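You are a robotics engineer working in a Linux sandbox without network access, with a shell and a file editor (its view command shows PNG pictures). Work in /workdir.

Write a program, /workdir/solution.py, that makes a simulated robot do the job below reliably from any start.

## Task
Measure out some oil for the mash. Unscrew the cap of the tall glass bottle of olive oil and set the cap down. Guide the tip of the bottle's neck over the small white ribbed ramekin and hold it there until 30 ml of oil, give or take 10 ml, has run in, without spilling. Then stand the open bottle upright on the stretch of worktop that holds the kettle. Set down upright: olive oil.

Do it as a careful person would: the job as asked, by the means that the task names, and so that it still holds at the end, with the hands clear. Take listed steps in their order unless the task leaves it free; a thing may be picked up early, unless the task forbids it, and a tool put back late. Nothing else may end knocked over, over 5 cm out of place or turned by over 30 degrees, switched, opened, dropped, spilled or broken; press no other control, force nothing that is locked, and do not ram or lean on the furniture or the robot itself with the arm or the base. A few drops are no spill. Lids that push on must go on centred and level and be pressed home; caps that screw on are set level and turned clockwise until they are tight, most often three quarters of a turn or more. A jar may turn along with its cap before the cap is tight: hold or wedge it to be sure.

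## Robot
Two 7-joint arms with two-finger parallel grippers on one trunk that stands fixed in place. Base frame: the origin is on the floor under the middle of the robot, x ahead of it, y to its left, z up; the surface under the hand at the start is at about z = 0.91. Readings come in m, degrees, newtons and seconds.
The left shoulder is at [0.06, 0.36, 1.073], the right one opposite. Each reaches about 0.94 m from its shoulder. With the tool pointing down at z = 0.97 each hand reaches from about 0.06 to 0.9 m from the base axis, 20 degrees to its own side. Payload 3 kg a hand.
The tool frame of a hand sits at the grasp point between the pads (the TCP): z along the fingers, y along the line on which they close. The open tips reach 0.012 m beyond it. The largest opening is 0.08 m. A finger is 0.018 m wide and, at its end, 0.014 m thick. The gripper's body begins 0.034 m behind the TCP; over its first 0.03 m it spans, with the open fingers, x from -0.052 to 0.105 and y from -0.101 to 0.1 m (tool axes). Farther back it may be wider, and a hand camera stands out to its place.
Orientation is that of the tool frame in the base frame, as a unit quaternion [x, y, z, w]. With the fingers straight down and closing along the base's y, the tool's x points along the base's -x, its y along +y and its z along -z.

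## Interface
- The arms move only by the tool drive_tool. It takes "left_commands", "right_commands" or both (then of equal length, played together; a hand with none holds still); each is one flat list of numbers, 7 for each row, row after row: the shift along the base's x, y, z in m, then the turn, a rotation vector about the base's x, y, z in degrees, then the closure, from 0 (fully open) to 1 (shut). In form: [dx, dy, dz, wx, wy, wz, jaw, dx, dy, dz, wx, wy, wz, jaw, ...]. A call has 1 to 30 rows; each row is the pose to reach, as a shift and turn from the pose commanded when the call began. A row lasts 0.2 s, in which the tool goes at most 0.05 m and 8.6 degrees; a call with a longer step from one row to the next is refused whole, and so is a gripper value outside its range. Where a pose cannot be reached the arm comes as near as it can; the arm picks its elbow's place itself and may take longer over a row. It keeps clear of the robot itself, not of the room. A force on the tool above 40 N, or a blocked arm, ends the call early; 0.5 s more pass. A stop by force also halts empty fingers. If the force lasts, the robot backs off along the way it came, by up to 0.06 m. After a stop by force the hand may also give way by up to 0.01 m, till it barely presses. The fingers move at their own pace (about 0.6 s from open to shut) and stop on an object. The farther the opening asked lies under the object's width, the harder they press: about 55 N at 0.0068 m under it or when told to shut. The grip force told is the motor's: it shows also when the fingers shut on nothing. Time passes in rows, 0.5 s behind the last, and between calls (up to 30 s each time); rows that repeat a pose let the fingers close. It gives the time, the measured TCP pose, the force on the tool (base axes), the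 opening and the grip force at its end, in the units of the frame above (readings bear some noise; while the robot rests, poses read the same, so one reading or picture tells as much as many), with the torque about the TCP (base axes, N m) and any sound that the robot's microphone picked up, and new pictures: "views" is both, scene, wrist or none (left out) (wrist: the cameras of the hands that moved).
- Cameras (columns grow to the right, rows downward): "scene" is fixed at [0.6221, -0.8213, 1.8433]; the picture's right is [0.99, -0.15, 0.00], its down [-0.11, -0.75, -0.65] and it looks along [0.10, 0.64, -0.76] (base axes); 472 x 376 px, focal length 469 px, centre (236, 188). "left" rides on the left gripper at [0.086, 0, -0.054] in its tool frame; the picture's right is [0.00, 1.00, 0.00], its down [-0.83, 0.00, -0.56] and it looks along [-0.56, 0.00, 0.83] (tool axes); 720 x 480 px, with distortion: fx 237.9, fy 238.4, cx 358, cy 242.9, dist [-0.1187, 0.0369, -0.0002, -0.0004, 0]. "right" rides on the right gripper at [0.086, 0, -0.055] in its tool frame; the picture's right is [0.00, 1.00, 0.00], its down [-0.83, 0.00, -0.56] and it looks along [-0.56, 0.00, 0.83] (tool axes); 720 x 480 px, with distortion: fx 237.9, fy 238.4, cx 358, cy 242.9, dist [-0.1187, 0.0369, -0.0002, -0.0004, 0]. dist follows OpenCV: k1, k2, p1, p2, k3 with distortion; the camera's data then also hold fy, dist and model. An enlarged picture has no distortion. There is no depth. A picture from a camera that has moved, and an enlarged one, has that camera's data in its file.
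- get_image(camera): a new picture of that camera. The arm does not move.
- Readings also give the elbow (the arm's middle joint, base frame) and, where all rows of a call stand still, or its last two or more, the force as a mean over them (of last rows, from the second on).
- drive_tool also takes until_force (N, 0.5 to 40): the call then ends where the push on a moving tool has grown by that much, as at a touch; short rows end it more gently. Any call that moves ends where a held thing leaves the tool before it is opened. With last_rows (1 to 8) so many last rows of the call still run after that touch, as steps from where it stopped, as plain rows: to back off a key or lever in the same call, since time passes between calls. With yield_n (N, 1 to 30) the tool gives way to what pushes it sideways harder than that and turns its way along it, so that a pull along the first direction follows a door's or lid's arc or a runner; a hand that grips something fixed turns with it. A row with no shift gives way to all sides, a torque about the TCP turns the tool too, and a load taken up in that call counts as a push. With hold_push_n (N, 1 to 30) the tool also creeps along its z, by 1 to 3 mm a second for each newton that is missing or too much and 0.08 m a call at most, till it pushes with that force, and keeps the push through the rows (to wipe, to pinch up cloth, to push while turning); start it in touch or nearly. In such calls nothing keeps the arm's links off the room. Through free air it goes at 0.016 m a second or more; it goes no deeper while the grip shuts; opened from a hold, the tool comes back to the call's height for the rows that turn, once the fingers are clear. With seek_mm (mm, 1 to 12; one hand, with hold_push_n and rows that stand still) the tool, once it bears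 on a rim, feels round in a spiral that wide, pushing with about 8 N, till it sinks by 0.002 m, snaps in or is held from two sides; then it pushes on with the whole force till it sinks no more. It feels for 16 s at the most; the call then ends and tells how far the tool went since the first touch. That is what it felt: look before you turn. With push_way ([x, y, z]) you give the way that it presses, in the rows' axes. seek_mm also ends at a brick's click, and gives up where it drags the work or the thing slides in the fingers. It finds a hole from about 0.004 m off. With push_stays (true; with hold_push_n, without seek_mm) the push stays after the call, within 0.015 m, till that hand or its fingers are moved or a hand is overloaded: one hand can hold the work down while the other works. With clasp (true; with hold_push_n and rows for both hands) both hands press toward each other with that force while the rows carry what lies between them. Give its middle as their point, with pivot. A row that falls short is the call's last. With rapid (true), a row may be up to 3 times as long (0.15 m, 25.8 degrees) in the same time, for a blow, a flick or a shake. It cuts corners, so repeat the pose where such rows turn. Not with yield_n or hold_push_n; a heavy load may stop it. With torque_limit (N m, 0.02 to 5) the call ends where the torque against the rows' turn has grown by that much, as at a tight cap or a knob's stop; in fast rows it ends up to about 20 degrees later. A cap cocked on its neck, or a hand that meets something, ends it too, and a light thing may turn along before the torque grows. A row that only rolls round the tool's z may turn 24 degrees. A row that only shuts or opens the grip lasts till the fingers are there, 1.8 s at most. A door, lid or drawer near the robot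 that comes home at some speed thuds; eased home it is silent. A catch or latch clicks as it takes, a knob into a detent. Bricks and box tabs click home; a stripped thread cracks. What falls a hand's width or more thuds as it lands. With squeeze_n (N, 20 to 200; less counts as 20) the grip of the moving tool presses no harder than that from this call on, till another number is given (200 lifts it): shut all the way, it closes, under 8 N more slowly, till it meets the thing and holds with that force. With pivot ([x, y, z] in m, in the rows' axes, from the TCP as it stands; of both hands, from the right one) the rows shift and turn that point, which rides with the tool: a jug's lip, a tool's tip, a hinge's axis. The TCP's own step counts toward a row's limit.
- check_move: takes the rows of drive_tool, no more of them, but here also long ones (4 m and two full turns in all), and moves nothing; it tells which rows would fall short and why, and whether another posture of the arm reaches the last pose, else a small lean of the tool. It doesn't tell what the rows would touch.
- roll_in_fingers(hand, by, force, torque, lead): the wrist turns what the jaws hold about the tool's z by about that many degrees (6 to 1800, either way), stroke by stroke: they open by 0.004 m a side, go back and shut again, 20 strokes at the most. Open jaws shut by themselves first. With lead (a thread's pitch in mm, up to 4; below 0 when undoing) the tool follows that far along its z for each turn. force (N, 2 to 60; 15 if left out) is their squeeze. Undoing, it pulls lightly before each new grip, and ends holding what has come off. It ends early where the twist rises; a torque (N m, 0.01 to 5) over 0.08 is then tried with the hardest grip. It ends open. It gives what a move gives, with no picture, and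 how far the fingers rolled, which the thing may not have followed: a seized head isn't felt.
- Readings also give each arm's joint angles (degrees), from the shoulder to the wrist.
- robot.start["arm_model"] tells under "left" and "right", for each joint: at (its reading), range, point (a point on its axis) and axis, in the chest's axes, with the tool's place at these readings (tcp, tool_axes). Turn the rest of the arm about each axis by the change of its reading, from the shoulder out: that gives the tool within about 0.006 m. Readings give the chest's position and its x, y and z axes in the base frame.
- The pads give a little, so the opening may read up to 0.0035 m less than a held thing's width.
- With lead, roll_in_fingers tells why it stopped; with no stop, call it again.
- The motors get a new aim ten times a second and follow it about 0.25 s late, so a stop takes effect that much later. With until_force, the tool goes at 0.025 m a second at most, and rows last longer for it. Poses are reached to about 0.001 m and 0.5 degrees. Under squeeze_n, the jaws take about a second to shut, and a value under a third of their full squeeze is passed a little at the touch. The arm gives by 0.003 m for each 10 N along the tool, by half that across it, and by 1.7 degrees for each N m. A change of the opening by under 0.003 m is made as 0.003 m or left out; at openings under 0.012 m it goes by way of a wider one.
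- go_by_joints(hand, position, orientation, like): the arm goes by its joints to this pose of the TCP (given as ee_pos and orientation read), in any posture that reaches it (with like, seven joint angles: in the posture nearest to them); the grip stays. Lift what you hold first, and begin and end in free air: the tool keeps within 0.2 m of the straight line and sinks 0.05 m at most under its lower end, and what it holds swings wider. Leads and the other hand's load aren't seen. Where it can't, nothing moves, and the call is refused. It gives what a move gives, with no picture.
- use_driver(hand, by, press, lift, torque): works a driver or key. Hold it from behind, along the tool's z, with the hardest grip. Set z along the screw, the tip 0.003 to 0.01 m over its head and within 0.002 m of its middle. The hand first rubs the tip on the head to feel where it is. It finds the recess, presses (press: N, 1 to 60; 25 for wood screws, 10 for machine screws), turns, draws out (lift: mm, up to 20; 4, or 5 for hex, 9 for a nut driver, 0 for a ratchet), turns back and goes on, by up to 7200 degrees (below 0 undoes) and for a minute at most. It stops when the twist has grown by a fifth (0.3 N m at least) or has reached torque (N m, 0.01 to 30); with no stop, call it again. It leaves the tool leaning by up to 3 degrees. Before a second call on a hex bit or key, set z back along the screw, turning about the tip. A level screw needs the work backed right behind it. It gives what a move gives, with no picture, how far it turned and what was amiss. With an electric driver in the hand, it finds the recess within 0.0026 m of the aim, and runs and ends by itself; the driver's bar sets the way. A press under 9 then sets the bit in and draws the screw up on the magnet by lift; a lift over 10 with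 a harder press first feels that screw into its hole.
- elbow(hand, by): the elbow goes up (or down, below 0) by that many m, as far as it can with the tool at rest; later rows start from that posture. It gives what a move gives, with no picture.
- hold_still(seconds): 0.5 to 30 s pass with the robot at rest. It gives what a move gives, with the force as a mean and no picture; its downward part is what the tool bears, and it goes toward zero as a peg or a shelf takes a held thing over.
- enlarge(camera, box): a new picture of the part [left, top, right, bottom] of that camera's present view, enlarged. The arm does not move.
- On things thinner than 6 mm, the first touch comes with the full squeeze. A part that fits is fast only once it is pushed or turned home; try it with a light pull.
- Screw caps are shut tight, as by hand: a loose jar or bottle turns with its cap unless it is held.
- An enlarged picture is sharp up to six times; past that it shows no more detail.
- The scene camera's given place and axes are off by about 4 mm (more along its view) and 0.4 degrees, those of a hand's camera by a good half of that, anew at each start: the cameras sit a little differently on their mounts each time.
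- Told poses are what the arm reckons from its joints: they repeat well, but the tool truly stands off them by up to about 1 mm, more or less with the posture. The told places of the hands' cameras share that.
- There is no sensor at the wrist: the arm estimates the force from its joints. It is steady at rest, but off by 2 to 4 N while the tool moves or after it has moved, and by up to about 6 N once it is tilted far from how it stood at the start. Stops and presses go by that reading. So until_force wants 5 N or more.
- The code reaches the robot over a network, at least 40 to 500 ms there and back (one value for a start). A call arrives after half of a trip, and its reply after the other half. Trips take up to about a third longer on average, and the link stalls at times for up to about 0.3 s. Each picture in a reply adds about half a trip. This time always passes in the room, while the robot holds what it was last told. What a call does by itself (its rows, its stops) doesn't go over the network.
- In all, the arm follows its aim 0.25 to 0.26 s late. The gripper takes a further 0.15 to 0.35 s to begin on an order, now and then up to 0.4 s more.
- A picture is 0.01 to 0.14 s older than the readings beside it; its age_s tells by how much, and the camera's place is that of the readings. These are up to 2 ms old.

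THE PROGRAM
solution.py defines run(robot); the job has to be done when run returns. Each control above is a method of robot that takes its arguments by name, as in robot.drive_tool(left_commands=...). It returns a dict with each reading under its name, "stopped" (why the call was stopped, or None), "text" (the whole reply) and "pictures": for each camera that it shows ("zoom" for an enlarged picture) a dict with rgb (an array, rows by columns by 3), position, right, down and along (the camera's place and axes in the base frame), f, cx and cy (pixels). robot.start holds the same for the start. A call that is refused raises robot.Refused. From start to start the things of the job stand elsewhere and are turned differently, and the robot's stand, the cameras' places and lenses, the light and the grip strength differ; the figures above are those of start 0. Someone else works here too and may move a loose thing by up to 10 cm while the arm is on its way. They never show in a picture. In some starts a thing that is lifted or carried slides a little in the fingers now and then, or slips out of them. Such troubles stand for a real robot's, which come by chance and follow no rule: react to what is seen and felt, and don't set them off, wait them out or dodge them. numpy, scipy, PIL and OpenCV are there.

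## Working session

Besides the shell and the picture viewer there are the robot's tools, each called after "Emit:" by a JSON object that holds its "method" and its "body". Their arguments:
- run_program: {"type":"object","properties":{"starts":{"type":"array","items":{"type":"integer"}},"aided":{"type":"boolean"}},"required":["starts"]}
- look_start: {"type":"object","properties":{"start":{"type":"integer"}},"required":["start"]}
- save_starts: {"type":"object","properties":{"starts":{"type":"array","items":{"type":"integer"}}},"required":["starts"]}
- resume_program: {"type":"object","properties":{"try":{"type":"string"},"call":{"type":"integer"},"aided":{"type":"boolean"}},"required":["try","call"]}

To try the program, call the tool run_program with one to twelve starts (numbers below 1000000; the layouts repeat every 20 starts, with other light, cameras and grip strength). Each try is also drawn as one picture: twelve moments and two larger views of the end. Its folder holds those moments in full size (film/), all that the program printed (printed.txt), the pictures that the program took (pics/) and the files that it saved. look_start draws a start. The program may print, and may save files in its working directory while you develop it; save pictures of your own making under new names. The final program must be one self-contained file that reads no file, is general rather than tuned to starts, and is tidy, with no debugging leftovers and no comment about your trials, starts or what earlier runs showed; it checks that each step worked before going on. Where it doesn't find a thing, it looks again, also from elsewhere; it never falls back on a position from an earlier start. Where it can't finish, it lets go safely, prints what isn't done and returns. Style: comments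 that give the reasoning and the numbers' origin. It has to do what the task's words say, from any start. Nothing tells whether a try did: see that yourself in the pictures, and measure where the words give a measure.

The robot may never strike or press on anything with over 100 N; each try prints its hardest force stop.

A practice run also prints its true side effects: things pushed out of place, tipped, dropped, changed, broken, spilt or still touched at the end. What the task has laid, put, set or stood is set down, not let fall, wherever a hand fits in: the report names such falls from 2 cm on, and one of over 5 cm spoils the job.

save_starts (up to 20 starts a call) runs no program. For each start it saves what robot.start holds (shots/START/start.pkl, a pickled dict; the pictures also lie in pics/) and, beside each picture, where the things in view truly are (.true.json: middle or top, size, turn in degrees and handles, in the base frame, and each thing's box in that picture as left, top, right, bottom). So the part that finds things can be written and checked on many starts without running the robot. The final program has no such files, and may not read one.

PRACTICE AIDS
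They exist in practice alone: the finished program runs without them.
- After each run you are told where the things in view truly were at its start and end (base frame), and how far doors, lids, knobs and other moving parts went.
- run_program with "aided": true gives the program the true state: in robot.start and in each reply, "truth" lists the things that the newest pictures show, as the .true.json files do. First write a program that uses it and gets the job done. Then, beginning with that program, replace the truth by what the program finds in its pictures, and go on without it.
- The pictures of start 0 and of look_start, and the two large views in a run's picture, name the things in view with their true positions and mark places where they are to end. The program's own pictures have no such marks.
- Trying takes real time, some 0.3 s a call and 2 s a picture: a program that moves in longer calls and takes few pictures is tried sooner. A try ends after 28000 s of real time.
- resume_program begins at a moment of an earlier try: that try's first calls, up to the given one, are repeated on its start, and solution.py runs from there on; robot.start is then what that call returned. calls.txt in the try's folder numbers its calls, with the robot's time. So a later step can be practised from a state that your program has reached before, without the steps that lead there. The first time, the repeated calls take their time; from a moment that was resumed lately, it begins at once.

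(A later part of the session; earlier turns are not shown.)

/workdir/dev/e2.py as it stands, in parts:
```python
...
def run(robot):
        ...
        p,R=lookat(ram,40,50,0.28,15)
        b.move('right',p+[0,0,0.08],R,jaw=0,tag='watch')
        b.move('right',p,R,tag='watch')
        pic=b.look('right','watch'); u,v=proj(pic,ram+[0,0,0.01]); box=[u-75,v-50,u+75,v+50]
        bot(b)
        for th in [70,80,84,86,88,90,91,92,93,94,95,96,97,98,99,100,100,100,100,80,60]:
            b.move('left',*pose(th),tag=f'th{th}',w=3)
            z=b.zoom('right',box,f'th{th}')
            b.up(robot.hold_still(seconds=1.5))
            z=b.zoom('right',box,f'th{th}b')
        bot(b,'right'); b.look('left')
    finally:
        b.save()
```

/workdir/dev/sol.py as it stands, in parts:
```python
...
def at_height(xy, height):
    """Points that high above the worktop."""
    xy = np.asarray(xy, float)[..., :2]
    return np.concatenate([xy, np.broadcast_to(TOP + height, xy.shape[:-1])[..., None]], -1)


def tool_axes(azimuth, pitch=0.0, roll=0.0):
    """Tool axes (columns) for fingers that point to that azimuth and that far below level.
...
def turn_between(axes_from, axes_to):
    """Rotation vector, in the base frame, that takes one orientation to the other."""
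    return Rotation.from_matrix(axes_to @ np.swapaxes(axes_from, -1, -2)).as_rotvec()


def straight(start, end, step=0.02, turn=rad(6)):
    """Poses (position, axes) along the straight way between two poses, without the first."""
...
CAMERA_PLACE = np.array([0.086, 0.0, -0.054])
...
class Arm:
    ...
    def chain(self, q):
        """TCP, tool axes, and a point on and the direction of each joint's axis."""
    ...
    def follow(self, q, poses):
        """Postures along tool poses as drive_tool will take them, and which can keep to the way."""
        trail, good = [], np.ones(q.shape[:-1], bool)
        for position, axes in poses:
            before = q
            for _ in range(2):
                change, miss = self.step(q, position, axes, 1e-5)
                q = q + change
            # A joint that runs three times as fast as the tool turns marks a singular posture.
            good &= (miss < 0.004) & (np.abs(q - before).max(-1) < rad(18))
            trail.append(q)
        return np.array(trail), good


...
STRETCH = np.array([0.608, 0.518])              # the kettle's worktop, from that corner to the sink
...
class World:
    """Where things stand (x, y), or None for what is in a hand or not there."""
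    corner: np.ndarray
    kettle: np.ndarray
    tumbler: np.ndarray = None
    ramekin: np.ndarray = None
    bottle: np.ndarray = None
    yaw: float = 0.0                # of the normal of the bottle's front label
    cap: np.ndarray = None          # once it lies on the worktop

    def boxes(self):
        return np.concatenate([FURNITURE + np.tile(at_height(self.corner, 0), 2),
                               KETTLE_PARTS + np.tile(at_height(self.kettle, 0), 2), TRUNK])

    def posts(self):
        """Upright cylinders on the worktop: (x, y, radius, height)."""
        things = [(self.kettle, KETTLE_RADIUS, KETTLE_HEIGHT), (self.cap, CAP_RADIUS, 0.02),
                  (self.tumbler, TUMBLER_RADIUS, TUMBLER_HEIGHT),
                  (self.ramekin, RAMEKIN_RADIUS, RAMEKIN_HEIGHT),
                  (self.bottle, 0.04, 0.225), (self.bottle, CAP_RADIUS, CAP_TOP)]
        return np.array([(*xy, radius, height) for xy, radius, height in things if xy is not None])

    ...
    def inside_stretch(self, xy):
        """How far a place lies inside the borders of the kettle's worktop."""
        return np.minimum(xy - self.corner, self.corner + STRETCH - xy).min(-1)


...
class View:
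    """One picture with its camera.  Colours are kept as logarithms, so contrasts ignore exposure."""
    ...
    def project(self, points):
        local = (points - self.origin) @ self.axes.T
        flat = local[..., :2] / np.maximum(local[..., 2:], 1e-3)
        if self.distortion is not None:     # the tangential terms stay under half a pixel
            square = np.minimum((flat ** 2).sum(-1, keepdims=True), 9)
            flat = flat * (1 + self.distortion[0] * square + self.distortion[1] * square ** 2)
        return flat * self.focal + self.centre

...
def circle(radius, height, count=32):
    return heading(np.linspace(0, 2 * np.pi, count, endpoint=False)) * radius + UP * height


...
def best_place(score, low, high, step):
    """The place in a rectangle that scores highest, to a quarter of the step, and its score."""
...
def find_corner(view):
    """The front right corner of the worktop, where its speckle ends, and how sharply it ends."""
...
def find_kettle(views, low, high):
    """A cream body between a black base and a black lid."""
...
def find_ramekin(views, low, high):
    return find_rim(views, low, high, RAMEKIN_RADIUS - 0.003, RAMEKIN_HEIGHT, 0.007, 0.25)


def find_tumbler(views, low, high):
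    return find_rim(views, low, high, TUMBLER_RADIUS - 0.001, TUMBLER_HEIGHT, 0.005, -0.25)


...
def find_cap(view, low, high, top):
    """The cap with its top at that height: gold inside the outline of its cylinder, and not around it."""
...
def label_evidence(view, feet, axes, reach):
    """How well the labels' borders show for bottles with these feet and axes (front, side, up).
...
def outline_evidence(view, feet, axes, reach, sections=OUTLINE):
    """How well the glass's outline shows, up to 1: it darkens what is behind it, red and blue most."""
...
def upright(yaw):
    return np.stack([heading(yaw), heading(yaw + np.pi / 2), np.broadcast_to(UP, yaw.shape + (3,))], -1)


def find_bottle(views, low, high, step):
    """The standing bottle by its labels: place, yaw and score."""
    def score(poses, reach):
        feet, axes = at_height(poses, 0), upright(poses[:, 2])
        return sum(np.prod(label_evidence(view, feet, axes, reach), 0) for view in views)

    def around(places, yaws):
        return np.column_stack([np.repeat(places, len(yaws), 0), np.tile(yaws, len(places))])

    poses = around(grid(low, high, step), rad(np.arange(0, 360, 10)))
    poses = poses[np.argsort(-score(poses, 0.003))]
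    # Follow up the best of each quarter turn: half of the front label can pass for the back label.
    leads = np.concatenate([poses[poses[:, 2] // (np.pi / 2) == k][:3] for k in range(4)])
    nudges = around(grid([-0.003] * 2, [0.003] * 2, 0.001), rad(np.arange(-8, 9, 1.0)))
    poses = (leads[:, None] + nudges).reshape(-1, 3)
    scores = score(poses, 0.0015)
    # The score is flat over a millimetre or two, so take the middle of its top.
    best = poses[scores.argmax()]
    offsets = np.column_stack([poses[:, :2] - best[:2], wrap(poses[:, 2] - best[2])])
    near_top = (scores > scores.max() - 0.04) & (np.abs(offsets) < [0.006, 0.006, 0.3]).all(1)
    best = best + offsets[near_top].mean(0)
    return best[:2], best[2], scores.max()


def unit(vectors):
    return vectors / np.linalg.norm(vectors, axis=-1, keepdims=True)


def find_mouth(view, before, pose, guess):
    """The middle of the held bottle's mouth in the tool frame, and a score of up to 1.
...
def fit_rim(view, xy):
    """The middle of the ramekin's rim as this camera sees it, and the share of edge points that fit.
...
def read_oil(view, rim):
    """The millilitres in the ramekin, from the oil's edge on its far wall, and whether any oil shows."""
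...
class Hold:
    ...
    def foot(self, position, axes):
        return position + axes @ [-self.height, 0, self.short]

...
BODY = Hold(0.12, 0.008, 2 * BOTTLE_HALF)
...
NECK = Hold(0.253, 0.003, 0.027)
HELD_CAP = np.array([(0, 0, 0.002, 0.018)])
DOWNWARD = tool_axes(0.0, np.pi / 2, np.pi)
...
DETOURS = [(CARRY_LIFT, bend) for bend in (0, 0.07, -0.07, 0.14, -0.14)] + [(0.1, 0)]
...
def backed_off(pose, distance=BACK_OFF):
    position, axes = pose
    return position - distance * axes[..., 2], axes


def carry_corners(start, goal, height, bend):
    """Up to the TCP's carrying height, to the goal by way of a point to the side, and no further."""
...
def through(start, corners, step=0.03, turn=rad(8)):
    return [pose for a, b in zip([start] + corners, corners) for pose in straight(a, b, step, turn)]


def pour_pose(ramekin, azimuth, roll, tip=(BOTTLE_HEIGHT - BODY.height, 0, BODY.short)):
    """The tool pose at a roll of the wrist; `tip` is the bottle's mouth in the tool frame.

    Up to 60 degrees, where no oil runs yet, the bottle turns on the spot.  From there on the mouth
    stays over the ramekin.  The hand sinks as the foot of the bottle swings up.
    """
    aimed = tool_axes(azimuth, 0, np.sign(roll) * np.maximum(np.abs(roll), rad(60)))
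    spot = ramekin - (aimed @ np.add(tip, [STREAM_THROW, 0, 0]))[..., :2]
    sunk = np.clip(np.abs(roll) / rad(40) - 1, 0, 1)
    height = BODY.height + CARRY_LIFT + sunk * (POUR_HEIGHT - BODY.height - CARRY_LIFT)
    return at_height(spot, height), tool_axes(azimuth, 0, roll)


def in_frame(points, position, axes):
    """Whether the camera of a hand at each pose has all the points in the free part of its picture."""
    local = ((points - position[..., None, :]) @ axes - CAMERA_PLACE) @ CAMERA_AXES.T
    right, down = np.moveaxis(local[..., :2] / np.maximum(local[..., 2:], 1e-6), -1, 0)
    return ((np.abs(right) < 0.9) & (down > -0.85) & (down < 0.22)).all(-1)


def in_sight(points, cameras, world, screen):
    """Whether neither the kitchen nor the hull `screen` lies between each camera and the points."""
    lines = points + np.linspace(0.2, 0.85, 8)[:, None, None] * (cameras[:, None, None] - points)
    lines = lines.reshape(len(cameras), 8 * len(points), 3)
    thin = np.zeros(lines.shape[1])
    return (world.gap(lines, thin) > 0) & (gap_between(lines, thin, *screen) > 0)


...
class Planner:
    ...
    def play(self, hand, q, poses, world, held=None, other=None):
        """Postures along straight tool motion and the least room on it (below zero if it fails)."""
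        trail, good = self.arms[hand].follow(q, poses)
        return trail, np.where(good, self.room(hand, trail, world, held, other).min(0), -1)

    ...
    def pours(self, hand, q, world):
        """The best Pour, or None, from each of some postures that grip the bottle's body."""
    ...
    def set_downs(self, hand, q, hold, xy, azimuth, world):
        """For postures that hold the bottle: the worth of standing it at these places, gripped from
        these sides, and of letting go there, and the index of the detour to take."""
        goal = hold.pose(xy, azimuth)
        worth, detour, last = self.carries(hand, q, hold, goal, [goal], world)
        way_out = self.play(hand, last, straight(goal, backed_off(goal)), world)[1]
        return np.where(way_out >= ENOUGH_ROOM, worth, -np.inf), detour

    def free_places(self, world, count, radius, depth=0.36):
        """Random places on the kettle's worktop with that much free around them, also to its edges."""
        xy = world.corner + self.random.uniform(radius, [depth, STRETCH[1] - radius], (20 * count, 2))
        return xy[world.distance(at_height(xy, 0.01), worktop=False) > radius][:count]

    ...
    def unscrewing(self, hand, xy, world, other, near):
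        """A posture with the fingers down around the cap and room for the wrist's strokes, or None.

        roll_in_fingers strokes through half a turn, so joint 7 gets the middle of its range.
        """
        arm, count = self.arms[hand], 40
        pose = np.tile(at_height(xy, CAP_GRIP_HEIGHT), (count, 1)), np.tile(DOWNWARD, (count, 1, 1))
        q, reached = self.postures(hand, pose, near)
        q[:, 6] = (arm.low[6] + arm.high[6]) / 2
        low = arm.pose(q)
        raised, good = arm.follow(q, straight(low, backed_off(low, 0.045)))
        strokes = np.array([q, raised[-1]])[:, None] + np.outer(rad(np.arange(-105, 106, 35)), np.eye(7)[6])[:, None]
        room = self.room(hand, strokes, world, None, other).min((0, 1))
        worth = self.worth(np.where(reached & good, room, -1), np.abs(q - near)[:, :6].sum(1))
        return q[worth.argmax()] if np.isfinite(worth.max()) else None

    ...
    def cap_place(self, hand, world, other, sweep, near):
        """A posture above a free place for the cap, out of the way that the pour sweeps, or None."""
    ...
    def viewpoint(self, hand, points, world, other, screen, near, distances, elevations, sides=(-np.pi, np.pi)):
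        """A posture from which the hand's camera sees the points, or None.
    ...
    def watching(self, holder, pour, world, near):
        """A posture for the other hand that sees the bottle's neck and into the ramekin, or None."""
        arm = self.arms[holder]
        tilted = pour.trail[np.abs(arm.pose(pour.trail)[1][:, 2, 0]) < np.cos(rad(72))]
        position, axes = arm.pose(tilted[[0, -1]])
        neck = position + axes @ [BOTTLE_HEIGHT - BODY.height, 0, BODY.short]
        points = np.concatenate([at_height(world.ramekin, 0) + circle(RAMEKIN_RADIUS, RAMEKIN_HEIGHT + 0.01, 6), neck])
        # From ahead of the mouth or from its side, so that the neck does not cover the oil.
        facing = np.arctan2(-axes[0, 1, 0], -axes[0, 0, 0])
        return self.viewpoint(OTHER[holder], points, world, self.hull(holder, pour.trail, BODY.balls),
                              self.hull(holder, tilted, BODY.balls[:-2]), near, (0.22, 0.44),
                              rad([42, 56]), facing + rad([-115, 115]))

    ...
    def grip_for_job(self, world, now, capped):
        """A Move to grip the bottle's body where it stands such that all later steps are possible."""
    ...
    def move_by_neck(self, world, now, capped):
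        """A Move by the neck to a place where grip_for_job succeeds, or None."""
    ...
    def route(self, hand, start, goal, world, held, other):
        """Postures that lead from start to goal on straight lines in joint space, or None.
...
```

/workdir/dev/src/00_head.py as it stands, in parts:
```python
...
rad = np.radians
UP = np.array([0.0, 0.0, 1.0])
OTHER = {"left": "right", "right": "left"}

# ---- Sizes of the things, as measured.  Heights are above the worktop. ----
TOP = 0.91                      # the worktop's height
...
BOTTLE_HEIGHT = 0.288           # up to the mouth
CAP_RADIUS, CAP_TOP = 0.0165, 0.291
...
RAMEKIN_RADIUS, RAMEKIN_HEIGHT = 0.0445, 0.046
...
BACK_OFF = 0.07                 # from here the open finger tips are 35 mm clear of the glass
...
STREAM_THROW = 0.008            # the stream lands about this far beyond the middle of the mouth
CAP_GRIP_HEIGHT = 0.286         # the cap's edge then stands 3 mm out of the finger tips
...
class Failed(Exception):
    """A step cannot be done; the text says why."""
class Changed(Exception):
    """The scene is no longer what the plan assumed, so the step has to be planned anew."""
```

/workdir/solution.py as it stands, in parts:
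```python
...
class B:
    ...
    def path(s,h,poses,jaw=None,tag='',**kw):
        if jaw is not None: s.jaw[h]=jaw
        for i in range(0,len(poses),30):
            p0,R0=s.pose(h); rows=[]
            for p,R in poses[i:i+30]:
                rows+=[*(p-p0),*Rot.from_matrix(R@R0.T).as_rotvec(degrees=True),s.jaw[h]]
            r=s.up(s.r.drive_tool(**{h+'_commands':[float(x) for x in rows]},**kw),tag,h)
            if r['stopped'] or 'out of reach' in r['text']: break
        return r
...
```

```bash
cd /workdir; cat > dev/src/60_rig.py <<'E'


# =================================================================================================
# The robot's controls in this program's terms: poses, postures and Views
# =================================================================================================

class Rig:
    def __init__(self, robot):
        self.robot, self.state = robot, dict(robot.start)
        self.closure = dict.fromkeys(OTHER, 0.0)
        self.first_views = {camera: View(picture) for camera, picture in robot.start["pictures"].items()}
        self.first_poses = {hand: self.pose(hand) for hand in OTHER}

    def call(self, control, **arguments):
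        reply = getattr(self.robot, control)(**arguments)
        self.state.update(reply)
        if "left the tool" in (reply.get("stopped") or ""):
            raise Slipped("the load slipped out of the fingers")
        return reply

    def pose(self, hand):
        return (np.array(self.state[hand + "_ee_pos"]),
                Rotation.from_quat(self.state[hand + "_orientation"]).as_matrix())

    def posture(self, hand):
        return rad(self.state[hand + "_joint angles"])

    def gap(self, hand):
        return self.state[hand + "_finger_gap"]

    def rows(self, hand, poses):
        """Rows counted from the measured pose, so that each call makes up for the arm's sag."""
        position, axes = self.pose(hand)
        return {hand + "_commands": [float(value) for p, r in poses for value in (
            *(p - position), *np.degrees(turn_between(axes, r)), self.closure[hand])]}

    def drive(self, hand, poses, **options):
        """Through the poses, one to a row.  Gives the reason if the robot stopped on the way."""
        for first in range(0, len(poses), 30):
            stopped = self.call("drive_tool", **self.rows(hand, poses[first:first + 30]), **options)["stopped"]
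            if stopped:
                return stopped
        return None

    def move(self, hand, corners, step=0.02, turn=rad(6)):
        """On straight lines through free air, at that much for each row of 0.2 s."""
        stopped = self.drive(hand, through(self.pose(hand), corners, step, turn))
        (position, axes), (goal, goal_axes) = self.pose(hand), corners[-1]
        if stopped or np.linalg.norm(position - goal) > 0.01 or np.linalg.norm(turn_between(axes, goal_axes)) > rad(4):
            raise Changed(f"the {hand} hand fell short: {stopped or 'out of reach'}")

    def shift(self, hand, offset, step=0.02):
        position, axes = self.pose(hand)
        self.move(hand, [(position + offset, axes)], step)

    def touch_down(self, hand, height, step, force):
        """Sink until the push has grown by that force; whether that came above the given height."""
        pose = self.pose(hand)
        return bool(self.drive(hand, straight(pose, (at_height(pose[0], height), pose[1]), step), until_force=force))

    def jaws(self, hand, opening, **options):
        """Drive the fingers to that opening; the rows after the first let them settle."""
        self.closure[hand] = float(np.clip(1 - opening / 0.08, 0, 1))
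        self.drive(hand, [self.pose(hand)] * 4, **options)

    def hop(self, hand, arm, q):
        """By the joints to a posture nearby, in two halves if the robot will not do it in one."""
        position, axes = arm.pose(q)
        try:
            stopped = self.call("go_by_joints", hand=hand, position=position.tolist(), like=np.degrees(q).tolist(),
                                orientation=Rotation.from_matrix(axes).as_quat().tolist())["stopped"]
        except self.robot.Refused as refusal:
            if np.abs(q - self.posture(hand)).max() < rad(10):
                raise Changed(f"the {hand} arm's way was refused: {refusal}") from refusal
            self.hop(hand, arm, (q + self.posture(hand)) / 2)
            return self.hop(hand, arm, q)
        if stopped or np.abs(q - self.posture(hand)).max() > rad(15):
            raise Changed(f"the {hand} arm left its way: {stopped or 'another posture'}")

    def camera_place(self, camera):
        if camera == "scene":
            return self.first_views[camera].origin
        position, axes = self.pose(camera)
        return position + axes @ CAMERA_PLACE

    def pixels(self, camera, points):
        """Where the points would show in a picture taken now."""
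        if camera != "scene":
            (position, axes), (first_position, first_axes) = self.pose(camera), self.first_poses[camera]
            points = (points - position) @ axes @ first_axes.T + first_position
        return self.first_views[camera].project(points)

    def frames(self, camera, points):
        if camera != "scene":
            return in_frame(points, *self.pose(camera), slack=0.15)
        pixels = self.pixels(camera, points)
        return ((pixels > 0) & (pixels < self.first_views[camera].size)).all()

    def box(self, camera, points):
        size, pixels = self.first_views[camera].size, self.pixels(camera, points)
        low = np.clip(pixels.min(0), 0, size - 41)
        return np.concatenate([low, np.clip(pixels.max(0), low + 40, size - 1)]).astype(int).tolist()

    def look(self, camera, box=None):
        if box is None:
            return View(self.call("get_image", camera=camera)["pictures"][camera])
        return View(self.call("enlarge", camera=camera, box=box)["pictures"]["zoom"])

    def zoom(self, camera, points):
        return self.look(camera, self.box(camera, points))
E
cat > dev/src/70_job.py <<'E'


# =================================================================================================
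# The job
# =================================================================================================

def region(low, high, height):
    """Points that span a rectangle of the worktop and the air above it up to that height."""
    return np.array([at_height([x, y], z) for x in np.linspace(low[0], high[0], 3)
                     for y in np.linspace(low[1], high[1], 3) for z in (0, height)])


def first_found(search, tries=3):
    """The planner draws at random, so a search that comes back empty gets some more tries."""
    for _ in range(tries):
        found = search()
        if found is not None:
            return found
    return None


class Job:
    def __init__(self, robot):
        self.rig, self.planner = Rig(robot), Planner(robot.start)
        self.world = self.home = None
        self.holder = self.hold = None      # the hand that has the bottle, and its Hold
        self.capped, self.cap_hand = True, None
        self.oil, self.poured, self.stood = 0.0, False, False

    def do(self):
        self.survey()
        for _ in range(12):
            try:
                self.carry_on()
                return
            except Changed as change:
                print(f"Planning anew: {change}.")
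                self.take_stock()
        raise Failed("the scene kept changing")

    def carry_on(self):
        """Do the steps that are still open."""
        if self.holder:
            self.right_bottle()
        if self.hold is NECK:
            self.stand_bottle()
        if not self.holder and not self.stood:
            self.take_bottle()
        if self.capped:
            self.unscrew()
        if self.cap_hand:
            self.set_cap_down()
        if not self.poured:
            self.pour()
        if self.holder:
            self.stand_bottle()
        for hand in OTHER:
            self.park(hand)

    def take_stock(self):
        """After a surprise: see what the hands still hold and where the loose things are."""
        if self.holder and self.rig.gap(self.holder) < self.hold.width / 2:
            hand, self.holder = self.holder, None
            position, axes = self.rig.pose(hand)
            self.world, self.hold = replace(self.world, bottle=self.hold.foot(position, axes)[:2]), None
            # The bottle stands beside the shut fingers, which would knock it over if they opened here.
            self.rig.shift(hand, -BACK_OFF * axes[:, 2], 0.01)
            self.rig.jaws(hand, 0.08)
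        if self.cap_hand and self.rig.gap(self.cap_hand) < CAP_RADIUS:
            print("The cap slipped out of the fingers.")
            self.rig.jaws(self.cap_hand, 0.08)
            self.cap_hand = None
        if not self.holder:
            self.locate_bottle(self.world.bottle - DRIFT, self.world.bottle + DRIFT)
            self.stood = self.poured and self.world.inside_stretch(self.world.bottle) > 0.04
        self.locate_ramekin(self.world.ramekin - DRIFT, self.world.ramekin + DRIFT)

    # ---- Moving ----

    def postures(self):
        return {hand: self.rig.posture(hand) for hand in OTHER}

    def load(self, hand):
        return self.hold.balls if hand == self.holder else HELD_CAP if hand == self.cap_hand else None

    def hull(self, hand):
        return self.planner.hull(hand, self.rig.posture(hand), self.load(hand))

    def travel(self, hand, goal, check=None):
        """Take a hand to a posture through free air; whether there was a way."""
        q = self.rig.posture(hand)
        way = self.planner.route(hand, q, goal, self.world, self.load(hand), self.hull(OTHER[hand]))
        for start, end in zip([q] + (way or []), way or []):
            # In hops of 45 degrees at most the arm has no other way to choose than the planned one.
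            for hop in np.linspace(start, end, 2 + int(np.abs(end - start).max() / rad(45)))[1:]:
                self.rig.hop(hand, self.planner.arms[hand], hop)
                if check:
                    check()
        return way is not None

    def park(self, hand):
        if np.abs(self.rig.posture(hand) - self.home[hand]).max() > rad(5):
            self.travel(hand, self.home[hand])

    # ---- Finding things ----

    def survey(self):
        # Side by side and half a metre up, under the wall cupboard, each camera has the whole worktop.
        axes, rows = tool_axes(0.0, rad(78), np.pi), {}
        for hand, y in (("left", 0.12), ("right", -0.28)):
            position, start_axes = self.rig.pose(hand)
            goal, turn = np.array([0.45, y, 1.45]) - axes @ CAMERA_PLACE, turn_between(start_axes, axes)
            rows.update(self.rig.rows(hand, [(position + (goal - position) * k,
                                              Rotation.from_rotvec(turn * k).as_matrix() @ start_axes)
                                             for k in np.linspace(0.1, 1, 10)]))
        self.rig.call("drive_tool", **rows)
        self.home = self.postures()
        ahead = np.concatenate([region([0.44, -0.52], [1.1, 0.26], 0), [[0.9, -0.1, 1.2]]])
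        views = [self.rig.zoom(hand, ahead) for hand in ("right", "left")]
        for view in views + [self.rig.first_views["scene"]]:
            corner, score = find_corner(view)
            if score > 0.18:
                break
        else:
            raise Failed("the worktop's edges were not found")
        low, high = corner + 0.02, corner + STRETCH
        kettle, score = find_kettle(views, low + [0.2, 0], high - 0.07)
        if score < 0.4:
            raise Failed("the kettle was not found")
        self.world = World(corner, kettle, unsure=((low + high) / 2, 0.3))
        high = high - [0.2, 0]      # behind that stand only the kettle and the washing-up things
        self.locate_bottle(low - 0.02, high)
        self.locate_ramekin(low, high)
        tumbler, score = find_tumbler(views, low, high)
        self.world = replace(self.world, tumbler=tumbler if score > 0.2 else None)

    def sees(self, camera, points):
        screen = [np.concatenate(parts) for parts in zip(*(self.hull(hand) for hand in OTHER if hand != camera))]
        return (camera != self.holder and self.rig.frames(camera, points)
                and in_sight(points, self.rig.camera_place(camera)[None], self.world, screen)[0])

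    def cameras_on(self, points):
        """Cameras to look for a thing with: first as they stand, then from new places."""
        yield from (camera for camera in ("right", "left", "scene")
                    if camera != self.holder and self.rig.frames(camera, points.mean(0)[None]))
        for hand in ("right", "left") * 3:
            if hand != self.holder:
                other = self.hull(OTHER[hand])
                middle = points.mean(0) + circle(0.06, 0, 4)
                q = self.planner.viewpoint(hand, middle, self.world, other, other, self.rig.posture(hand),
                                           (0.35, 0.6), rad([25, 60]), self.planner.random.normal(0, 0.6) + rad([-30, 30]))
                if q is not None and self.travel(hand, q):
                    yield hand

    def locate_bottle(self, low, high):
        self.world = replace(self.world, bottle=None, unsure=((low + high) / 2, (high - low).max() / 2))
        for camera in self.cameras_on(region(low, high, CAP_TOP)):
            view = self.rig.zoom(camera, region(low - 0.03, high + 0.03, CAP_TOP))
            xy, score = find_cap(view, low, high, CAP_TOP) if self.capped else (None, 0)
            if score > 0.3:
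                self.world = replace(self.world, unsure=(xy, 0.06))
            else:
                xy = find_bottle(view, low, high, 0.004)[0]
            view = self.rig.zoom(camera, region(xy - 0.05, xy + 0.05, CAP_TOP))
            xy, yaw, score = find_bottle(view, xy - 0.015, xy + 0.015, 0.003)
            print(f"DEV bottle {camera} {xy} {np.degrees(yaw):.0f} {score:.2f}")
            if score > 0.33:
                self.world = replace(self.world, bottle=xy, yaw=yaw, unsure=None)
                return
        raise Failed("the bottle was not found standing on the worktop")

    def locate_ramekin(self, low, high):
        self.world = replace(self.world, ramekin=None)
        if (high - low).max() < 3 * DRIFT:
            self.world = replace(self.world, unsure=None)
        for camera in self.cameras_on(region(low, high, RAMEKIN_HEIGHT)):
            xy = find_ramekin([self.rig.zoom(camera, region(low - 0.05, high + 0.05, RAMEKIN_HEIGHT))], low, high)[0]
            view = self.rig.zoom(camera, region(xy - 0.06, xy + 0.06, RAMEKIN_HEIGHT))
            xy, score = find_ramekin([view], xy - 0.01, xy + 0.01)
            rim, share = fit_rim(view, xy)
            print(f"DEV ramekin {camera} {xy} {score:.2f} {rim} {share:.2f}")
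            if score > 0.4:
                self.world = replace(self.world, ramekin=xy)
                return
        raise Failed("the ramekin was not found")

    def confirm_bottle(self):
        """Someone may move the bottle while an arm is on its way: see that its cap is still there."""
        xy = self.world.bottle
        top = at_height(xy, CAP_TOP) + circle(CAP_RADIUS, 0, 4)
        for camera in ("scene", "right", "left"):
            if self.capped and self.sees(camera, top):
                view = self.rig.zoom(camera, top.mean(0) + np.concatenate([circle(0.05, z, 6) for z in (-0.04, 0.02)]))
                seen, score = find_cap(view, xy - 0.016, xy + 0.016, CAP_TOP)
                print(f"DEV confirm {camera} {seen - xy} {score:.2f}")
                if score < 0.3:
                    raise Changed("the bottle is no longer where it stood")
                return

    # ---- Handling the bottle ----

    def take_bottle(self):
        """Grip the bottle's body, after moving it by the neck if the job cannot be done where it is."""
        move = first_found(lambda: self.planner.grip_for_job(self.world, self.home, self.capped))
        if move is None:
            move = first_found(lambda: self.planner.move_by_neck(self.world, self.home, self.capped))
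            if move is None:
                raise Failed("there is no room to take hold of the bottle")
            self.grip(move, NECK)
            self.carry(NECK.pose(move.place, move.azimuth), move.detour)
            self.put_down()
            self.park(move.hand)
            raise Changed("the bottle now stands where there is room to work")
        self.grip(move, BODY)

    def grip(self, move, hold):
        hand, arm = move.hand, self.planner.arms[move.hand]
        pose = arm.pose(move.grip)
        self.park(OTHER[hand])
        self.rig.jaws(hand, 0.08, squeeze_n=200)
        if not self.travel(hand, arm.follow(move.grip, straight(pose, backed_off(pose)))[0][-1], self.confirm_bottle):
            raise Changed("there is no way to the bottle")
        # The jaws have 9 mm to spare on each side, so the hand's own camera has the last word on that.
        ahead = pose[1][:2, 2]
        xy, score = centre_bottle(self.rig.look(hand), self.world.bottle, self.world.yaw, ahead)
        print(f"DEV centre {xy} {xy - self.world.bottle} {score:.2f}")
        if score < 0.1:
            raise Changed("the bottle is not in front of the hand")
        pose = hold.pose(xy, np.arctan2(ahead[1], ahead[0]))
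        self.rig.move(hand, [backed_off(pose), backed_off(pose, BACK_OFF / 2)], 0.012)
        self.confirm_bottle()
        self.rig.look(hand)  # DEV
        self.rig.move(hand, [pose], 0.008)
        self.rig.jaws(hand, 0.0)
        # The pads give up to 3.5 mm; a grip askew on the corners would read wider.
        if not -0.005 < self.rig.gap(hand) - hold.width < 0.004:
            self.rig.jaws(hand, 0.08)
            self.rig.move(hand, [backed_off(pose)], 0.01)
            raise Changed("the fingers did not close on the glass as they should")
        self.holder, self.hold, self.stood = hand, hold, False
        self.world = replace(self.world, bottle=None, yaw=self.world.yaw)
        self.gripped_at = np.arctan2(ahead[1], ahead[0])
        self.rig.look(hand)  # DEV

    def azimuth(self):
        ahead = self.rig.pose(self.holder)[1][:, 2]
        return np.arctan2(ahead[1], ahead[0])

    def carry(self, goal, detour, check=None):
        """Lift the bottle and take it to above the goal, looking at each corner of the way."""
        lift, bend = detour
        for corner in carry_corners(self.rig.pose(self.holder), goal, self.hold.height + lift, bend):
            self.rig.move(self.holder, [corner], 0.012, rad(4))
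            self.rig.look(self.holder)  # DEV
            if check:
                check()

    def put_down(self):
        """Lower the bottle until it stands, let go and draw back."""
        hand, hold = self.holder, self.hold
        # 8 N is well above the force reading's wander; at 1.5 mm a row the late stop adds little.
        if not self.rig.touch_down(hand, hold.height - 0.012, 0.0015, 8):
            raise Failed("the bottle found no ground")
        position, axes = self.rig.pose(hand)
        self.world = replace(self.world, bottle=hold.foot(position, axes)[:2],
                             yaw=self.world.yaw + self.azimuth() - self.gripped_at)
        self.holder = self.hold = None
        self.rig.jaws(hand, hold.width + 0.006)     # a bottle that leans a little settles between the pads
        self.rig.jaws(hand, 0.08)
        self.rig.shift(hand, -BACK_OFF * axes[:, 2], 0.01)
        xy, score = centre_bottle(self.rig.look(hand), self.world.bottle, self.world.yaw, axes[:2, 2])
        print(f"DEV stood {xy} {xy - self.world.bottle} {score:.2f}")
        if score < 0.1:
            raise Changed("the bottle does not stand where it was let go")
        self.stood = self.poured

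    def stand_bottle(self):
        """Stand the bottle at the nearest roomy place on the kettle's worktop."""
        hand, here = self.holder, self.hold.foot(*self.rig.pose(self.holder))[:2]
        if OTHER[hand] != self.cap_hand:
            self.park(OTHER[hand])
        xy = self.planner.free_places(self.world, 2000, 0.06)
        xy = xy[np.argsort(np.linalg.norm(xy - here, axis=1))[(np.linspace(0, 0.99, 300) ** 3 * len(xy)).astype(int)]]
        azimuth = self.azimuth() + self.planner.random.normal(0, 3 * np.linalg.norm(xy - here, axis=1))
        q = np.tile(self.rig.posture(hand), (len(xy), 1))
        worth, detour = self.planner.set_downs(hand, q, self.hold, xy, azimuth, self.world)
        best = worth.argmax()
        if not np.isfinite(worth[best]):
            raise Failed("there is no room to stand the bottle")
        self.carry(self.hold.pose(xy[best], azimuth[best]), DETOURS[detour[best]])
        self.put_down()

    # ---- The cap ----

    def unscrew(self):
        hand, arm = OTHER[self.holder], self.planner.arms[OTHER[self.holder]]
        xy = self.hold.foot(*self.rig.pose(self.holder))[:2]
        q = first_found(lambda: self.planner.unscrewing(
            hand, xy, self.world, self.planner.hull(self.holder, self.rig.posture(self.holder)), self.rig.posture(hand)))
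        if q is None:
            self.stand_bottle()
            raise Changed("the other hand has no room at the cap")
        low = arm.pose(q)
        q = arm.follow(q, straight(low, backed_off(low, 0.045)))[0][-1]
        # Undoing turns the hand anticlockwise from above.  It first stands at the end of a stroke.
        quarter = np.eye(7)[6] * np.pi / 2 * np.sign(arm.chain(q)[3][6, 2])
        if not self.travel(hand, q + quarter):
            raise Changed("there is no way to the cap")
        # Two looks half a turn apart: the camera's mounting error cancels in their mean.
        seen = [self.look_at_cap(hand, xy, CAP_TOP)]
        position, axes = self.rig.pose(hand)
        self.rig.move(hand, [(position, Rotation.from_rotvec(-UP * turn).as_matrix() @ axes)
                             for turn in (np.pi / 2, np.pi)], turn=rad(8))
        seen.append(self.look_at_cap(hand, xy, CAP_TOP))
        print(f"DEV cap {seen[0]} {seen[1]} {xy}")
        if seen[0] is None or seen[1] is None:
            self.stand_bottle()
            raise Changed("the cap is not where the held bottle should have it")
        xy, axes = np.mean(seen, 0), self.rig.pose(hand)[1]
        self.rig.jaws(hand, 0.048)
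        self.rig.move(hand, [(at_height(xy, CAP_GRIP_HEIGHT + height), axes) for height in (0.03, 0)], 0.008)
        # 20 N turns the cap; under a harder grip its knurls stay hooked on a pad.  The pitch is 3 mm.
        for _ in range(3):
            stopped = self.rig.call("roll_in_fingers", hand=hand, by=-540, force=20, lead=-3)["stopped"] or ""
            if "come off" in stopped:
                break
        else:
            self.rig.shift(hand, UP * 0.045)
            raise Failed("the cap would not come off")
        self.capped, self.cap_hand, self.rig.closure[hand] = False, hand, 1.0
        self.rig.jaws(hand, 0.0, squeeze_n=20)
        self.rig.shift(hand, UP * 0.05, 0.008)

    def look_at_cap(self, hand, xy, top):
        """Where this hand's camera sees the cap near that place, or None."""
        view = self.rig.zoom(hand, at_height(xy, top - 0.01) + np.concatenate([circle(0.04, z, 6) for z in (-0.015, 0.015)]))
        seen, score = find_cap(view, xy - 0.02, xy + 0.02, top)
        print(f"DEV look_at_cap {seen} {score:.2f}")
        return seen if score > 0.3 else None

    def set_cap_down(self):
        hand, holder = self.cap_hand, OTHER[self.cap_hand]
        sweep = other = self.hull(holder)
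        pour = self.holder and self.planner.pours(holder, self.rig.posture(holder)[None], self.world)[0]
        if pour:
            sweep = self.planner.hull(holder, pour.trail, BODY.balls)
        q = first_found(lambda: self.planner.cap_place(hand, self.world, other, sweep, self.rig.posture(hand)), 6)
        if q is None:
            q = first_found(lambda: self.planner.cap_place(hand, self.world, other, other, self.rig.posture(hand)))
        if q is None or not self.travel(hand, q):
            raise Changed("there is no way to a place for the cap")
        xy, axes = self.planner.arms[hand].pose(q)[0][:2], self.planner.arms[hand].pose(q)[1]
        self.rig.move(hand, [(at_height(xy, 0.026), axes)], 0.012)
        if not self.rig.touch_down(hand, 0.004, 0.001, 5):
            raise Failed("the cap found no ground")
        self.cap_hand, self.world = None, replace(self.world, cap=xy)
        for _ in range(3):
            self.rig.jaws(hand, 0.05)
            low = self.rig.pose(hand)
            self.rig.shift(hand, UP * 0.008, 0.002)
            self.rig.jaws(hand, 0.08)
            if self.look_at_cap(hand, xy, 0.02) is not None:
                break
            # It clings to a pad: bring it back down and rub it off on the worktop.
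            self.rig.jaws(hand, 0.05)
            self.rig.move(hand, [low], 0.002)
        self.rig.shift(hand, UP * 0.05, 0.01)

    # ---- Pouring ----

    def pour(self):
        hand, eye = self.holder, OTHER[self.holder]
        plan = self.planner.pours(hand, self.rig.posture(hand)[None], self.world)[0]
        post = plan and first_found(lambda: self.planner.watching(hand, plan, self.world, self.rig.posture(eye)), 6)
        if post is None or not self.travel(eye, post):
            self.stand_bottle()
            raise Changed("the oil cannot be poured and watched from this grip")
        gauge = Gauge(self.rig, eye, self.world.ramekin, pour_pose(self.world.ramekin, plan.azimuth, plan.side * rad(85)))
        self.world, mouth = replace(self.world, ramekin=gauge.rim[:2]), MOUTH

        def tilted(degrees):
            return pour_pose(gauge.rim[:2], plan.azimuth, plan.side * rad(degrees), mouth)

        self.carry(tilted(1e-6), plan.detour, gauge.look)
        self.rig.move(hand, [tilted(degrees) for degrees in range(10, 71, 10)], 0.012, rad(4))
        # No oil runs before 80 degrees.  Here the mouth is seen and guided over the ramekin's middle.
        for degrees in (75, 80):
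            self.rig.move(hand, [tilted(degrees)], 0.008, rad(3))
            mouth, score = find_mouth(gauge.look(), gauge.before, self.rig.pose(hand), mouth)
            print(f"DEV mouth {mouth} {score:.2f}")
            if score < 0.25:
                self.right_bottle()
                self.stand_bottle()
                raise Changed("the bottle's mouth is not to be seen over the ramekin")
        tilt = 82.0
        for _ in range(4):
            self.rig.move(hand, [tilted(tilt)], 0.008, rad(3))
            try:
                tilt = self.meter(gauge, tilt, lambda degrees: tilted(degrees)) - 2
            finally:
                self.rig.drive(hand, through(self.rig.pose(hand), [tilted(min(tilt, 92) - 14)], 0.02, rad(7)))
            self.rig.call("hold_still", seconds=2.0)    # for the last drops and for the oil to settle
            self.oil = read_oil(gauge.look(), gauge.rim)[0]
            print(f"DEV oil {self.oil:.1f}")
            if self.oil > DOSE - 6:
                break
        self.poured = True
        self.right_bottle()

    def meter(self, gauge, tilt, tilted):
        """Tilt on by degrees until oil runs, and hold until it is time to stop; gives the last tilt."""
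        hand = self.holder
        past = [(self.rig.state["time"], self.oil)]
        dry, stepped = self.oil < 1, self.rig.state["time"]
        while tilt < 112:
            oil, wet = read_oil(gauge.look(), gauge.rim)
            now = self.rig.state["time"]
            then, before = next((entry for entry in past[::-1] if now - entry[0] > 0.9), past[0])
            rate = max(oil - before, 0) / (now - then)
            lead = 1.5 * (now - past[-1][0]) + 0.4
            past.append((now, oil))
            print(f"DEV t {now:.1f} tilt {tilt:.1f} oil {oil:.1f} wet {wet} rate {rate:.1f}")
            if oil + rate * min(lead, 2) >= DOSE:
                break
            if dry and wet:
                dry, stepped = False, now
            if dry or (rate < 0.8 and now - stepped > 2.5):
                step = 1.0 if dry else 0.5
                (p0, r0), (p1, r1) = tilted(tilt), tilted(tilt + step)
                self.rig.call("drive_tool", **{hand + "_commands": [
                    *(p1 - p0).tolist(), *np.degrees(turn_between(r0, r1)).tolist(), 1.0] * 3})
                tilt, stepped = tilt + step, self.rig.state["time"]
        return tilt

    def right_bottle(self):
        """Roll a tilted bottle upright, at first with its mouth staying where it is."""
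        hand = self.holder
        position, axes = self.rig.pose(hand)
        roll = np.arctan2(-axes[2, 1], axes[2, 0]) * -1
        if abs(roll) < rad(5):
            return
        aimed = tool_axes(self.azimuth(), 0, np.sign(roll) * max(abs(roll), rad(60)))
        spot = (position + aimed @ (MOUTH + [STREAM_THROW, 0, 0]))[:2]
        for lift in (0, 0.03, 0.07):    # higher, if something has been moved to where the foot comes down
            way = [pour_pose(spot, self.azimuth(), roll * share) for share in np.linspace(1, 1e-6, 12)]
            way = [(p + UP * lift, r) for p, r in way]
            if self.planner.play(hand, self.rig.posture(hand), through((position, axes), way),
                                 self.world, self.hold.balls)[1] > 0:
                break
        self.rig.move(hand, way, 0.012, rad(4))


class Gauge:
    """A resting hand's camera on the ramekin and on the air above it where the mouth will be."""

    def __init__(self, rig, eye, xy, pouring):
        self.rig, self.eye = rig, eye
        mouth = pouring[0] + pouring[1] @ MOUTH
        self.box = rig.box(eye, np.concatenate([region(xy - 0.055, xy + 0.055, RAMEKIN_HEIGHT),
                                                mouth + circle(0.055, 0.02, 8)]))
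        self.before = rig.look(eye, self.box)
        self.rim, share = fit_rim(self.before, find_ramekin([self.before], xy - 0.012, xy + 0.012)[0])
        print(f"DEV gauge {self.rim} {share:.2f} {self.rim[:2] - xy}")
        if share < 0.6:
            raise Changed("the ramekin is no longer where it stood")

    def look(self):
        view = self.rig.look(self.eye, self.box)
        rim, share = fit_rim(view, self.rim)
        if share < 0.4 or np.linalg.norm(rim - self.rim) > 0.002:
            raise Changed(f"the ramekin has been moved {share} {rim - self.rim}")
        return view


def run(robot):
    job = Job(robot)
    try:
        job.do()
        print(f"Done: {job.oil:.0f} ml of oil are in the ramekin, and the open bottle stands on the worktop.")
    except (Failed, Changed) as reason:
        print(f"Giving up: {reason}.")
E
python3 - <<'E'
s=open('dev/src/00_head.py').read()
s=s.replace('''    """The scene is no longer what the plan assumed, so the step has to be planned anew."""
''','''    """The scene is no longer what the plan assumed, so the step has to be planned anew."""


class Slipped(Changed):
    """What a hand held has left its fingers."""
''')
s=s.replace('''# ---- Sizes of the things''','''DOSE = 30.0                     # millilitres
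DRIFT = 0.12                    # how far a loose thing may have been moved: 10 cm and the error of seeing

# ---- Sizes of the things''')
open('dev/src/00_head.py','w').write(s)
s=open('dev/src/30_world.py').read()
s=s.replace('''    cap: np.ndarray = None          # once it lies on the worktop
''','''    cap: np.ndarray = None          # once it lies on the worktop
    unsure: tuple = None            # (place, radius) in which the bottle stands, while it is being sought
''')
s=s.replace('''(self.bottle, CAP_RADIUS, CAP_TOP)]
''','''(self.bottle, CAP_RADIUS, CAP_TOP),
                  (*(self.unsure or (None, 0)), CAP_TOP)]
''')
open('dev/src/30_world.py','w').write(s)
s=open('dev/src/50_plan.py').read()
s=s.replace('''def in_frame(points, position, axes):''','''def in_frame(points, position, axes, slack=0.0):''')
s=s.replace('''    return ((np.abs(right) < 0.9) & (down > -0.85) & (down < 0.22)).all(-1)''','''    return ((np.abs(right) < 0.9 + 3 * slack) & (down > -0.85 - slack) & (down < 0.22 + slack)).all(-1)''')
s=s.replace('''    return (world.gap(lines, thin) > 0) & (gap''','''    return (replace(world, bottle=None, unsure=None).gap(lines, thin) > 0) & (gap''')
s=s.replace('''def pour_pose(ramekin, azimuth, roll, tip=(BOTTLE_HEIGHT - BODY.height, 0, BODY.short)):
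    """The tool pose at a roll of the wrist; `tip` is the bottle's mouth in the tool frame.''','''def pour_pose(ramekin, azimuth, roll, mouth=MOUTH):
    """The tool pose at a roll of the wrist; `mouth` is the bottle's mouth in the tool frame.''')
s=s.replace("np.add(tip, [STREAM_THROW, 0, 0])","(mouth + [STREAM_THROW, 0, 0])")
s=s.replace("axes @ [BOTTLE_HEIGHT - BODY.height, 0, BODY.short]","axes @ MOUTH")
s=s.replace('''HELD_CAP =''','''MOUTH = np.array([BOTTLE_HEIGHT - BODY.height, 0, BODY.short])     # in the tool frame, before any slide
HELD_CAP =''')
open('dev/src/50_plan.py','w').write(s)
s=open('dev/src/40_vision.py').read()
s=s.replace("def find_bottle(views, low, high, step):","def find_bottle(view, low, high, step):")
s=s.replace("return sum(np.prod(label_evidence(view, feet, axes, reach), 0) for view in views)","return np.prod(label_evidence(view, feet, axes, reach), 0)")
s=s.replace('''def unit(vectors):''','''def centre_bottle(view, xy, yaw, ahead):
    """The standing bottle from close by, corrected across the direction `ahead` only, and the score."""
    across = np.array([-ahead[1], ahead[0]])
    axes = np.column_stack([ahead, across])

    def score(offsets):
        return outline_evidence(view, at_height(xy + offsets @ axes.T, 0), upright(np.full(len(offsets), yaw)), 0.002)
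    offset, best = best_place(score, np.full(2, -0.018), np.full(2, 0.018), 0.002)
    return xy + offset[1] * across, best


def unit(vectors):''')
open('dev/src/40_vision.py','w').write(s)
E
cat > dev/shim.py <<'E'


# ======== development shim: logs every call; never part of the final program ========
import pickle as _pk, sys as _sys, time as _time, traceback as _tb
_real_run = run
class _Proxy:
    def __init__(s, robot):
        s._r = robot; s.start = robot.start; s.Refused = robot.Refused; s.log = []; s.n = 0; s.seen = {}; s.cpu = _time.process_time()
    def __getattr__(s, name):
        def f(**kw):
            s.n += 1; cpu = _time.process_time() - s.cpu
            who = [fr.name for fr in _tb.extract_stack()[:-1] if fr.name not in ('call', 'look', 'zoom', 'drive', 'move', 'shift', 'do', 'carry_on', 'run', '<lambda>')][-3:]
            try:
                r = getattr(s._r, name)(**kw)
            except s.Refused as e:
                print('#%d REFUSED %s %s' % (s.n, name, e)); raise
            hand = kw.get('hand') or ('left' if 'left_commands' in kw else 'right' if 'right_commands' in kw else None)
            line = '#%d t%.1f %s %s' % (s.n, r.get('time', -1), '/'.join(who), name[:5])
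            if hand:
                line += ' %s %s F%s gap %.4f q%s' % (hand[0], r[hand + '_ee_pos'], r[hand + '_ft_force'], r[hand + '_finger_gap'], [round(x) for x in r[hand + '_joint angles']])
                if 'like' in kw: line += ' dq %.1f' % np.abs(np.array(kw['like']) - r[hand + '_joint angles']).max()
            else: line += ' ' + str(kw.get('camera', ''))
            if cpu > 1: line += ' cpu %.1f' % cpu
            if r.get('stopped'): line += ' STOP ' + r['stopped']
            extra = [l for l in r['text'].split('\n') if l.strip() and not l.startswith(('left_', 'right_', 'chest', 'time', 'taken', 'stops so', 'left joints allow', 'right joints allow', 'stopped')) and 'times; it has' not in l]
            if extra: line += ' TEXT ' + ' | '.join(extra)[:300]
            for t in r.get('truth') or []:
                if t['name'] in ('olive oil bottle', 'ramekin', 'tumbler') or (t['name'] == 'lid' and t['size'][0] < 0.04):
                    v = (*t['centre'], t['yaw'], t.get('tilt', 0))
                    if s.seen.get(t['name']) != v: line += '\n      TRUE %s %s' % (t['name'], v); s.seen[t['name']] = v
            print(line)
            for c, p in (r.get('pictures') or {}).items():
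                s.log.append(dict(n=s.n, who=who, camera=kw.get('camera', c), kind=c, pic={k: v for k, v in p.items() if k != 'rgb'}, truth=r.get('truth'),
                                  state={k: v for k, v in r.items() if k not in ('pictures', 'truth', 'text')}))
            s.cpu = _time.process_time()
            return r
        return f
def run(robot):
    np.set_printoptions(suppress=True, precision=4, linewidth=200)
    proxy = _Proxy(robot)
    try:
        _real_run(proxy)
    except Exception:
        _tb.print_exc(file=_sys.stdout)
    finally:
        _pk.dump(proxy.log, open('log.pkl', 'wb'))
E
cat > dev/build.sh <<'E'
#!/bin/sh
# dev build: sources + logging shim -> solution.py ; "final" leaves the shim and DEV lines out
cd /workdir; cat dev/src/*.py > dev/sol.py
if [ "$1" = final ]; then grep -v DEV dev/sol.py > solution.py; else cat dev/sol.py dev/shim.py > solution.py; fi
python3 -c "import ast;ast.parse(open('/workdir/solution.py').read())"
E
cp solution.py dev/exp_survey.py; sh dev/build.sh; python3 -c "
import sys; sys.path.insert(0,'dev')
from sol import *
R=tool_axes(0.3,0,0.5); print(np.arctan2(R[2,1],R[2,0]), np.arctan2(-R[2,1],R[2,0]))"
```

```text
-0.49999999999999994 0.49999999999999994
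```

```bash
cd /workdir; sed -i 's/roll = np.arctan2(-axes\[2, 1\], axes\[2, 0\]) \* -1/roll = np.arctan2(-axes[2, 1], axes[2, 0])/' dev/src/70_job.py; sh dev/build.sh
```

```text
(no output)
```

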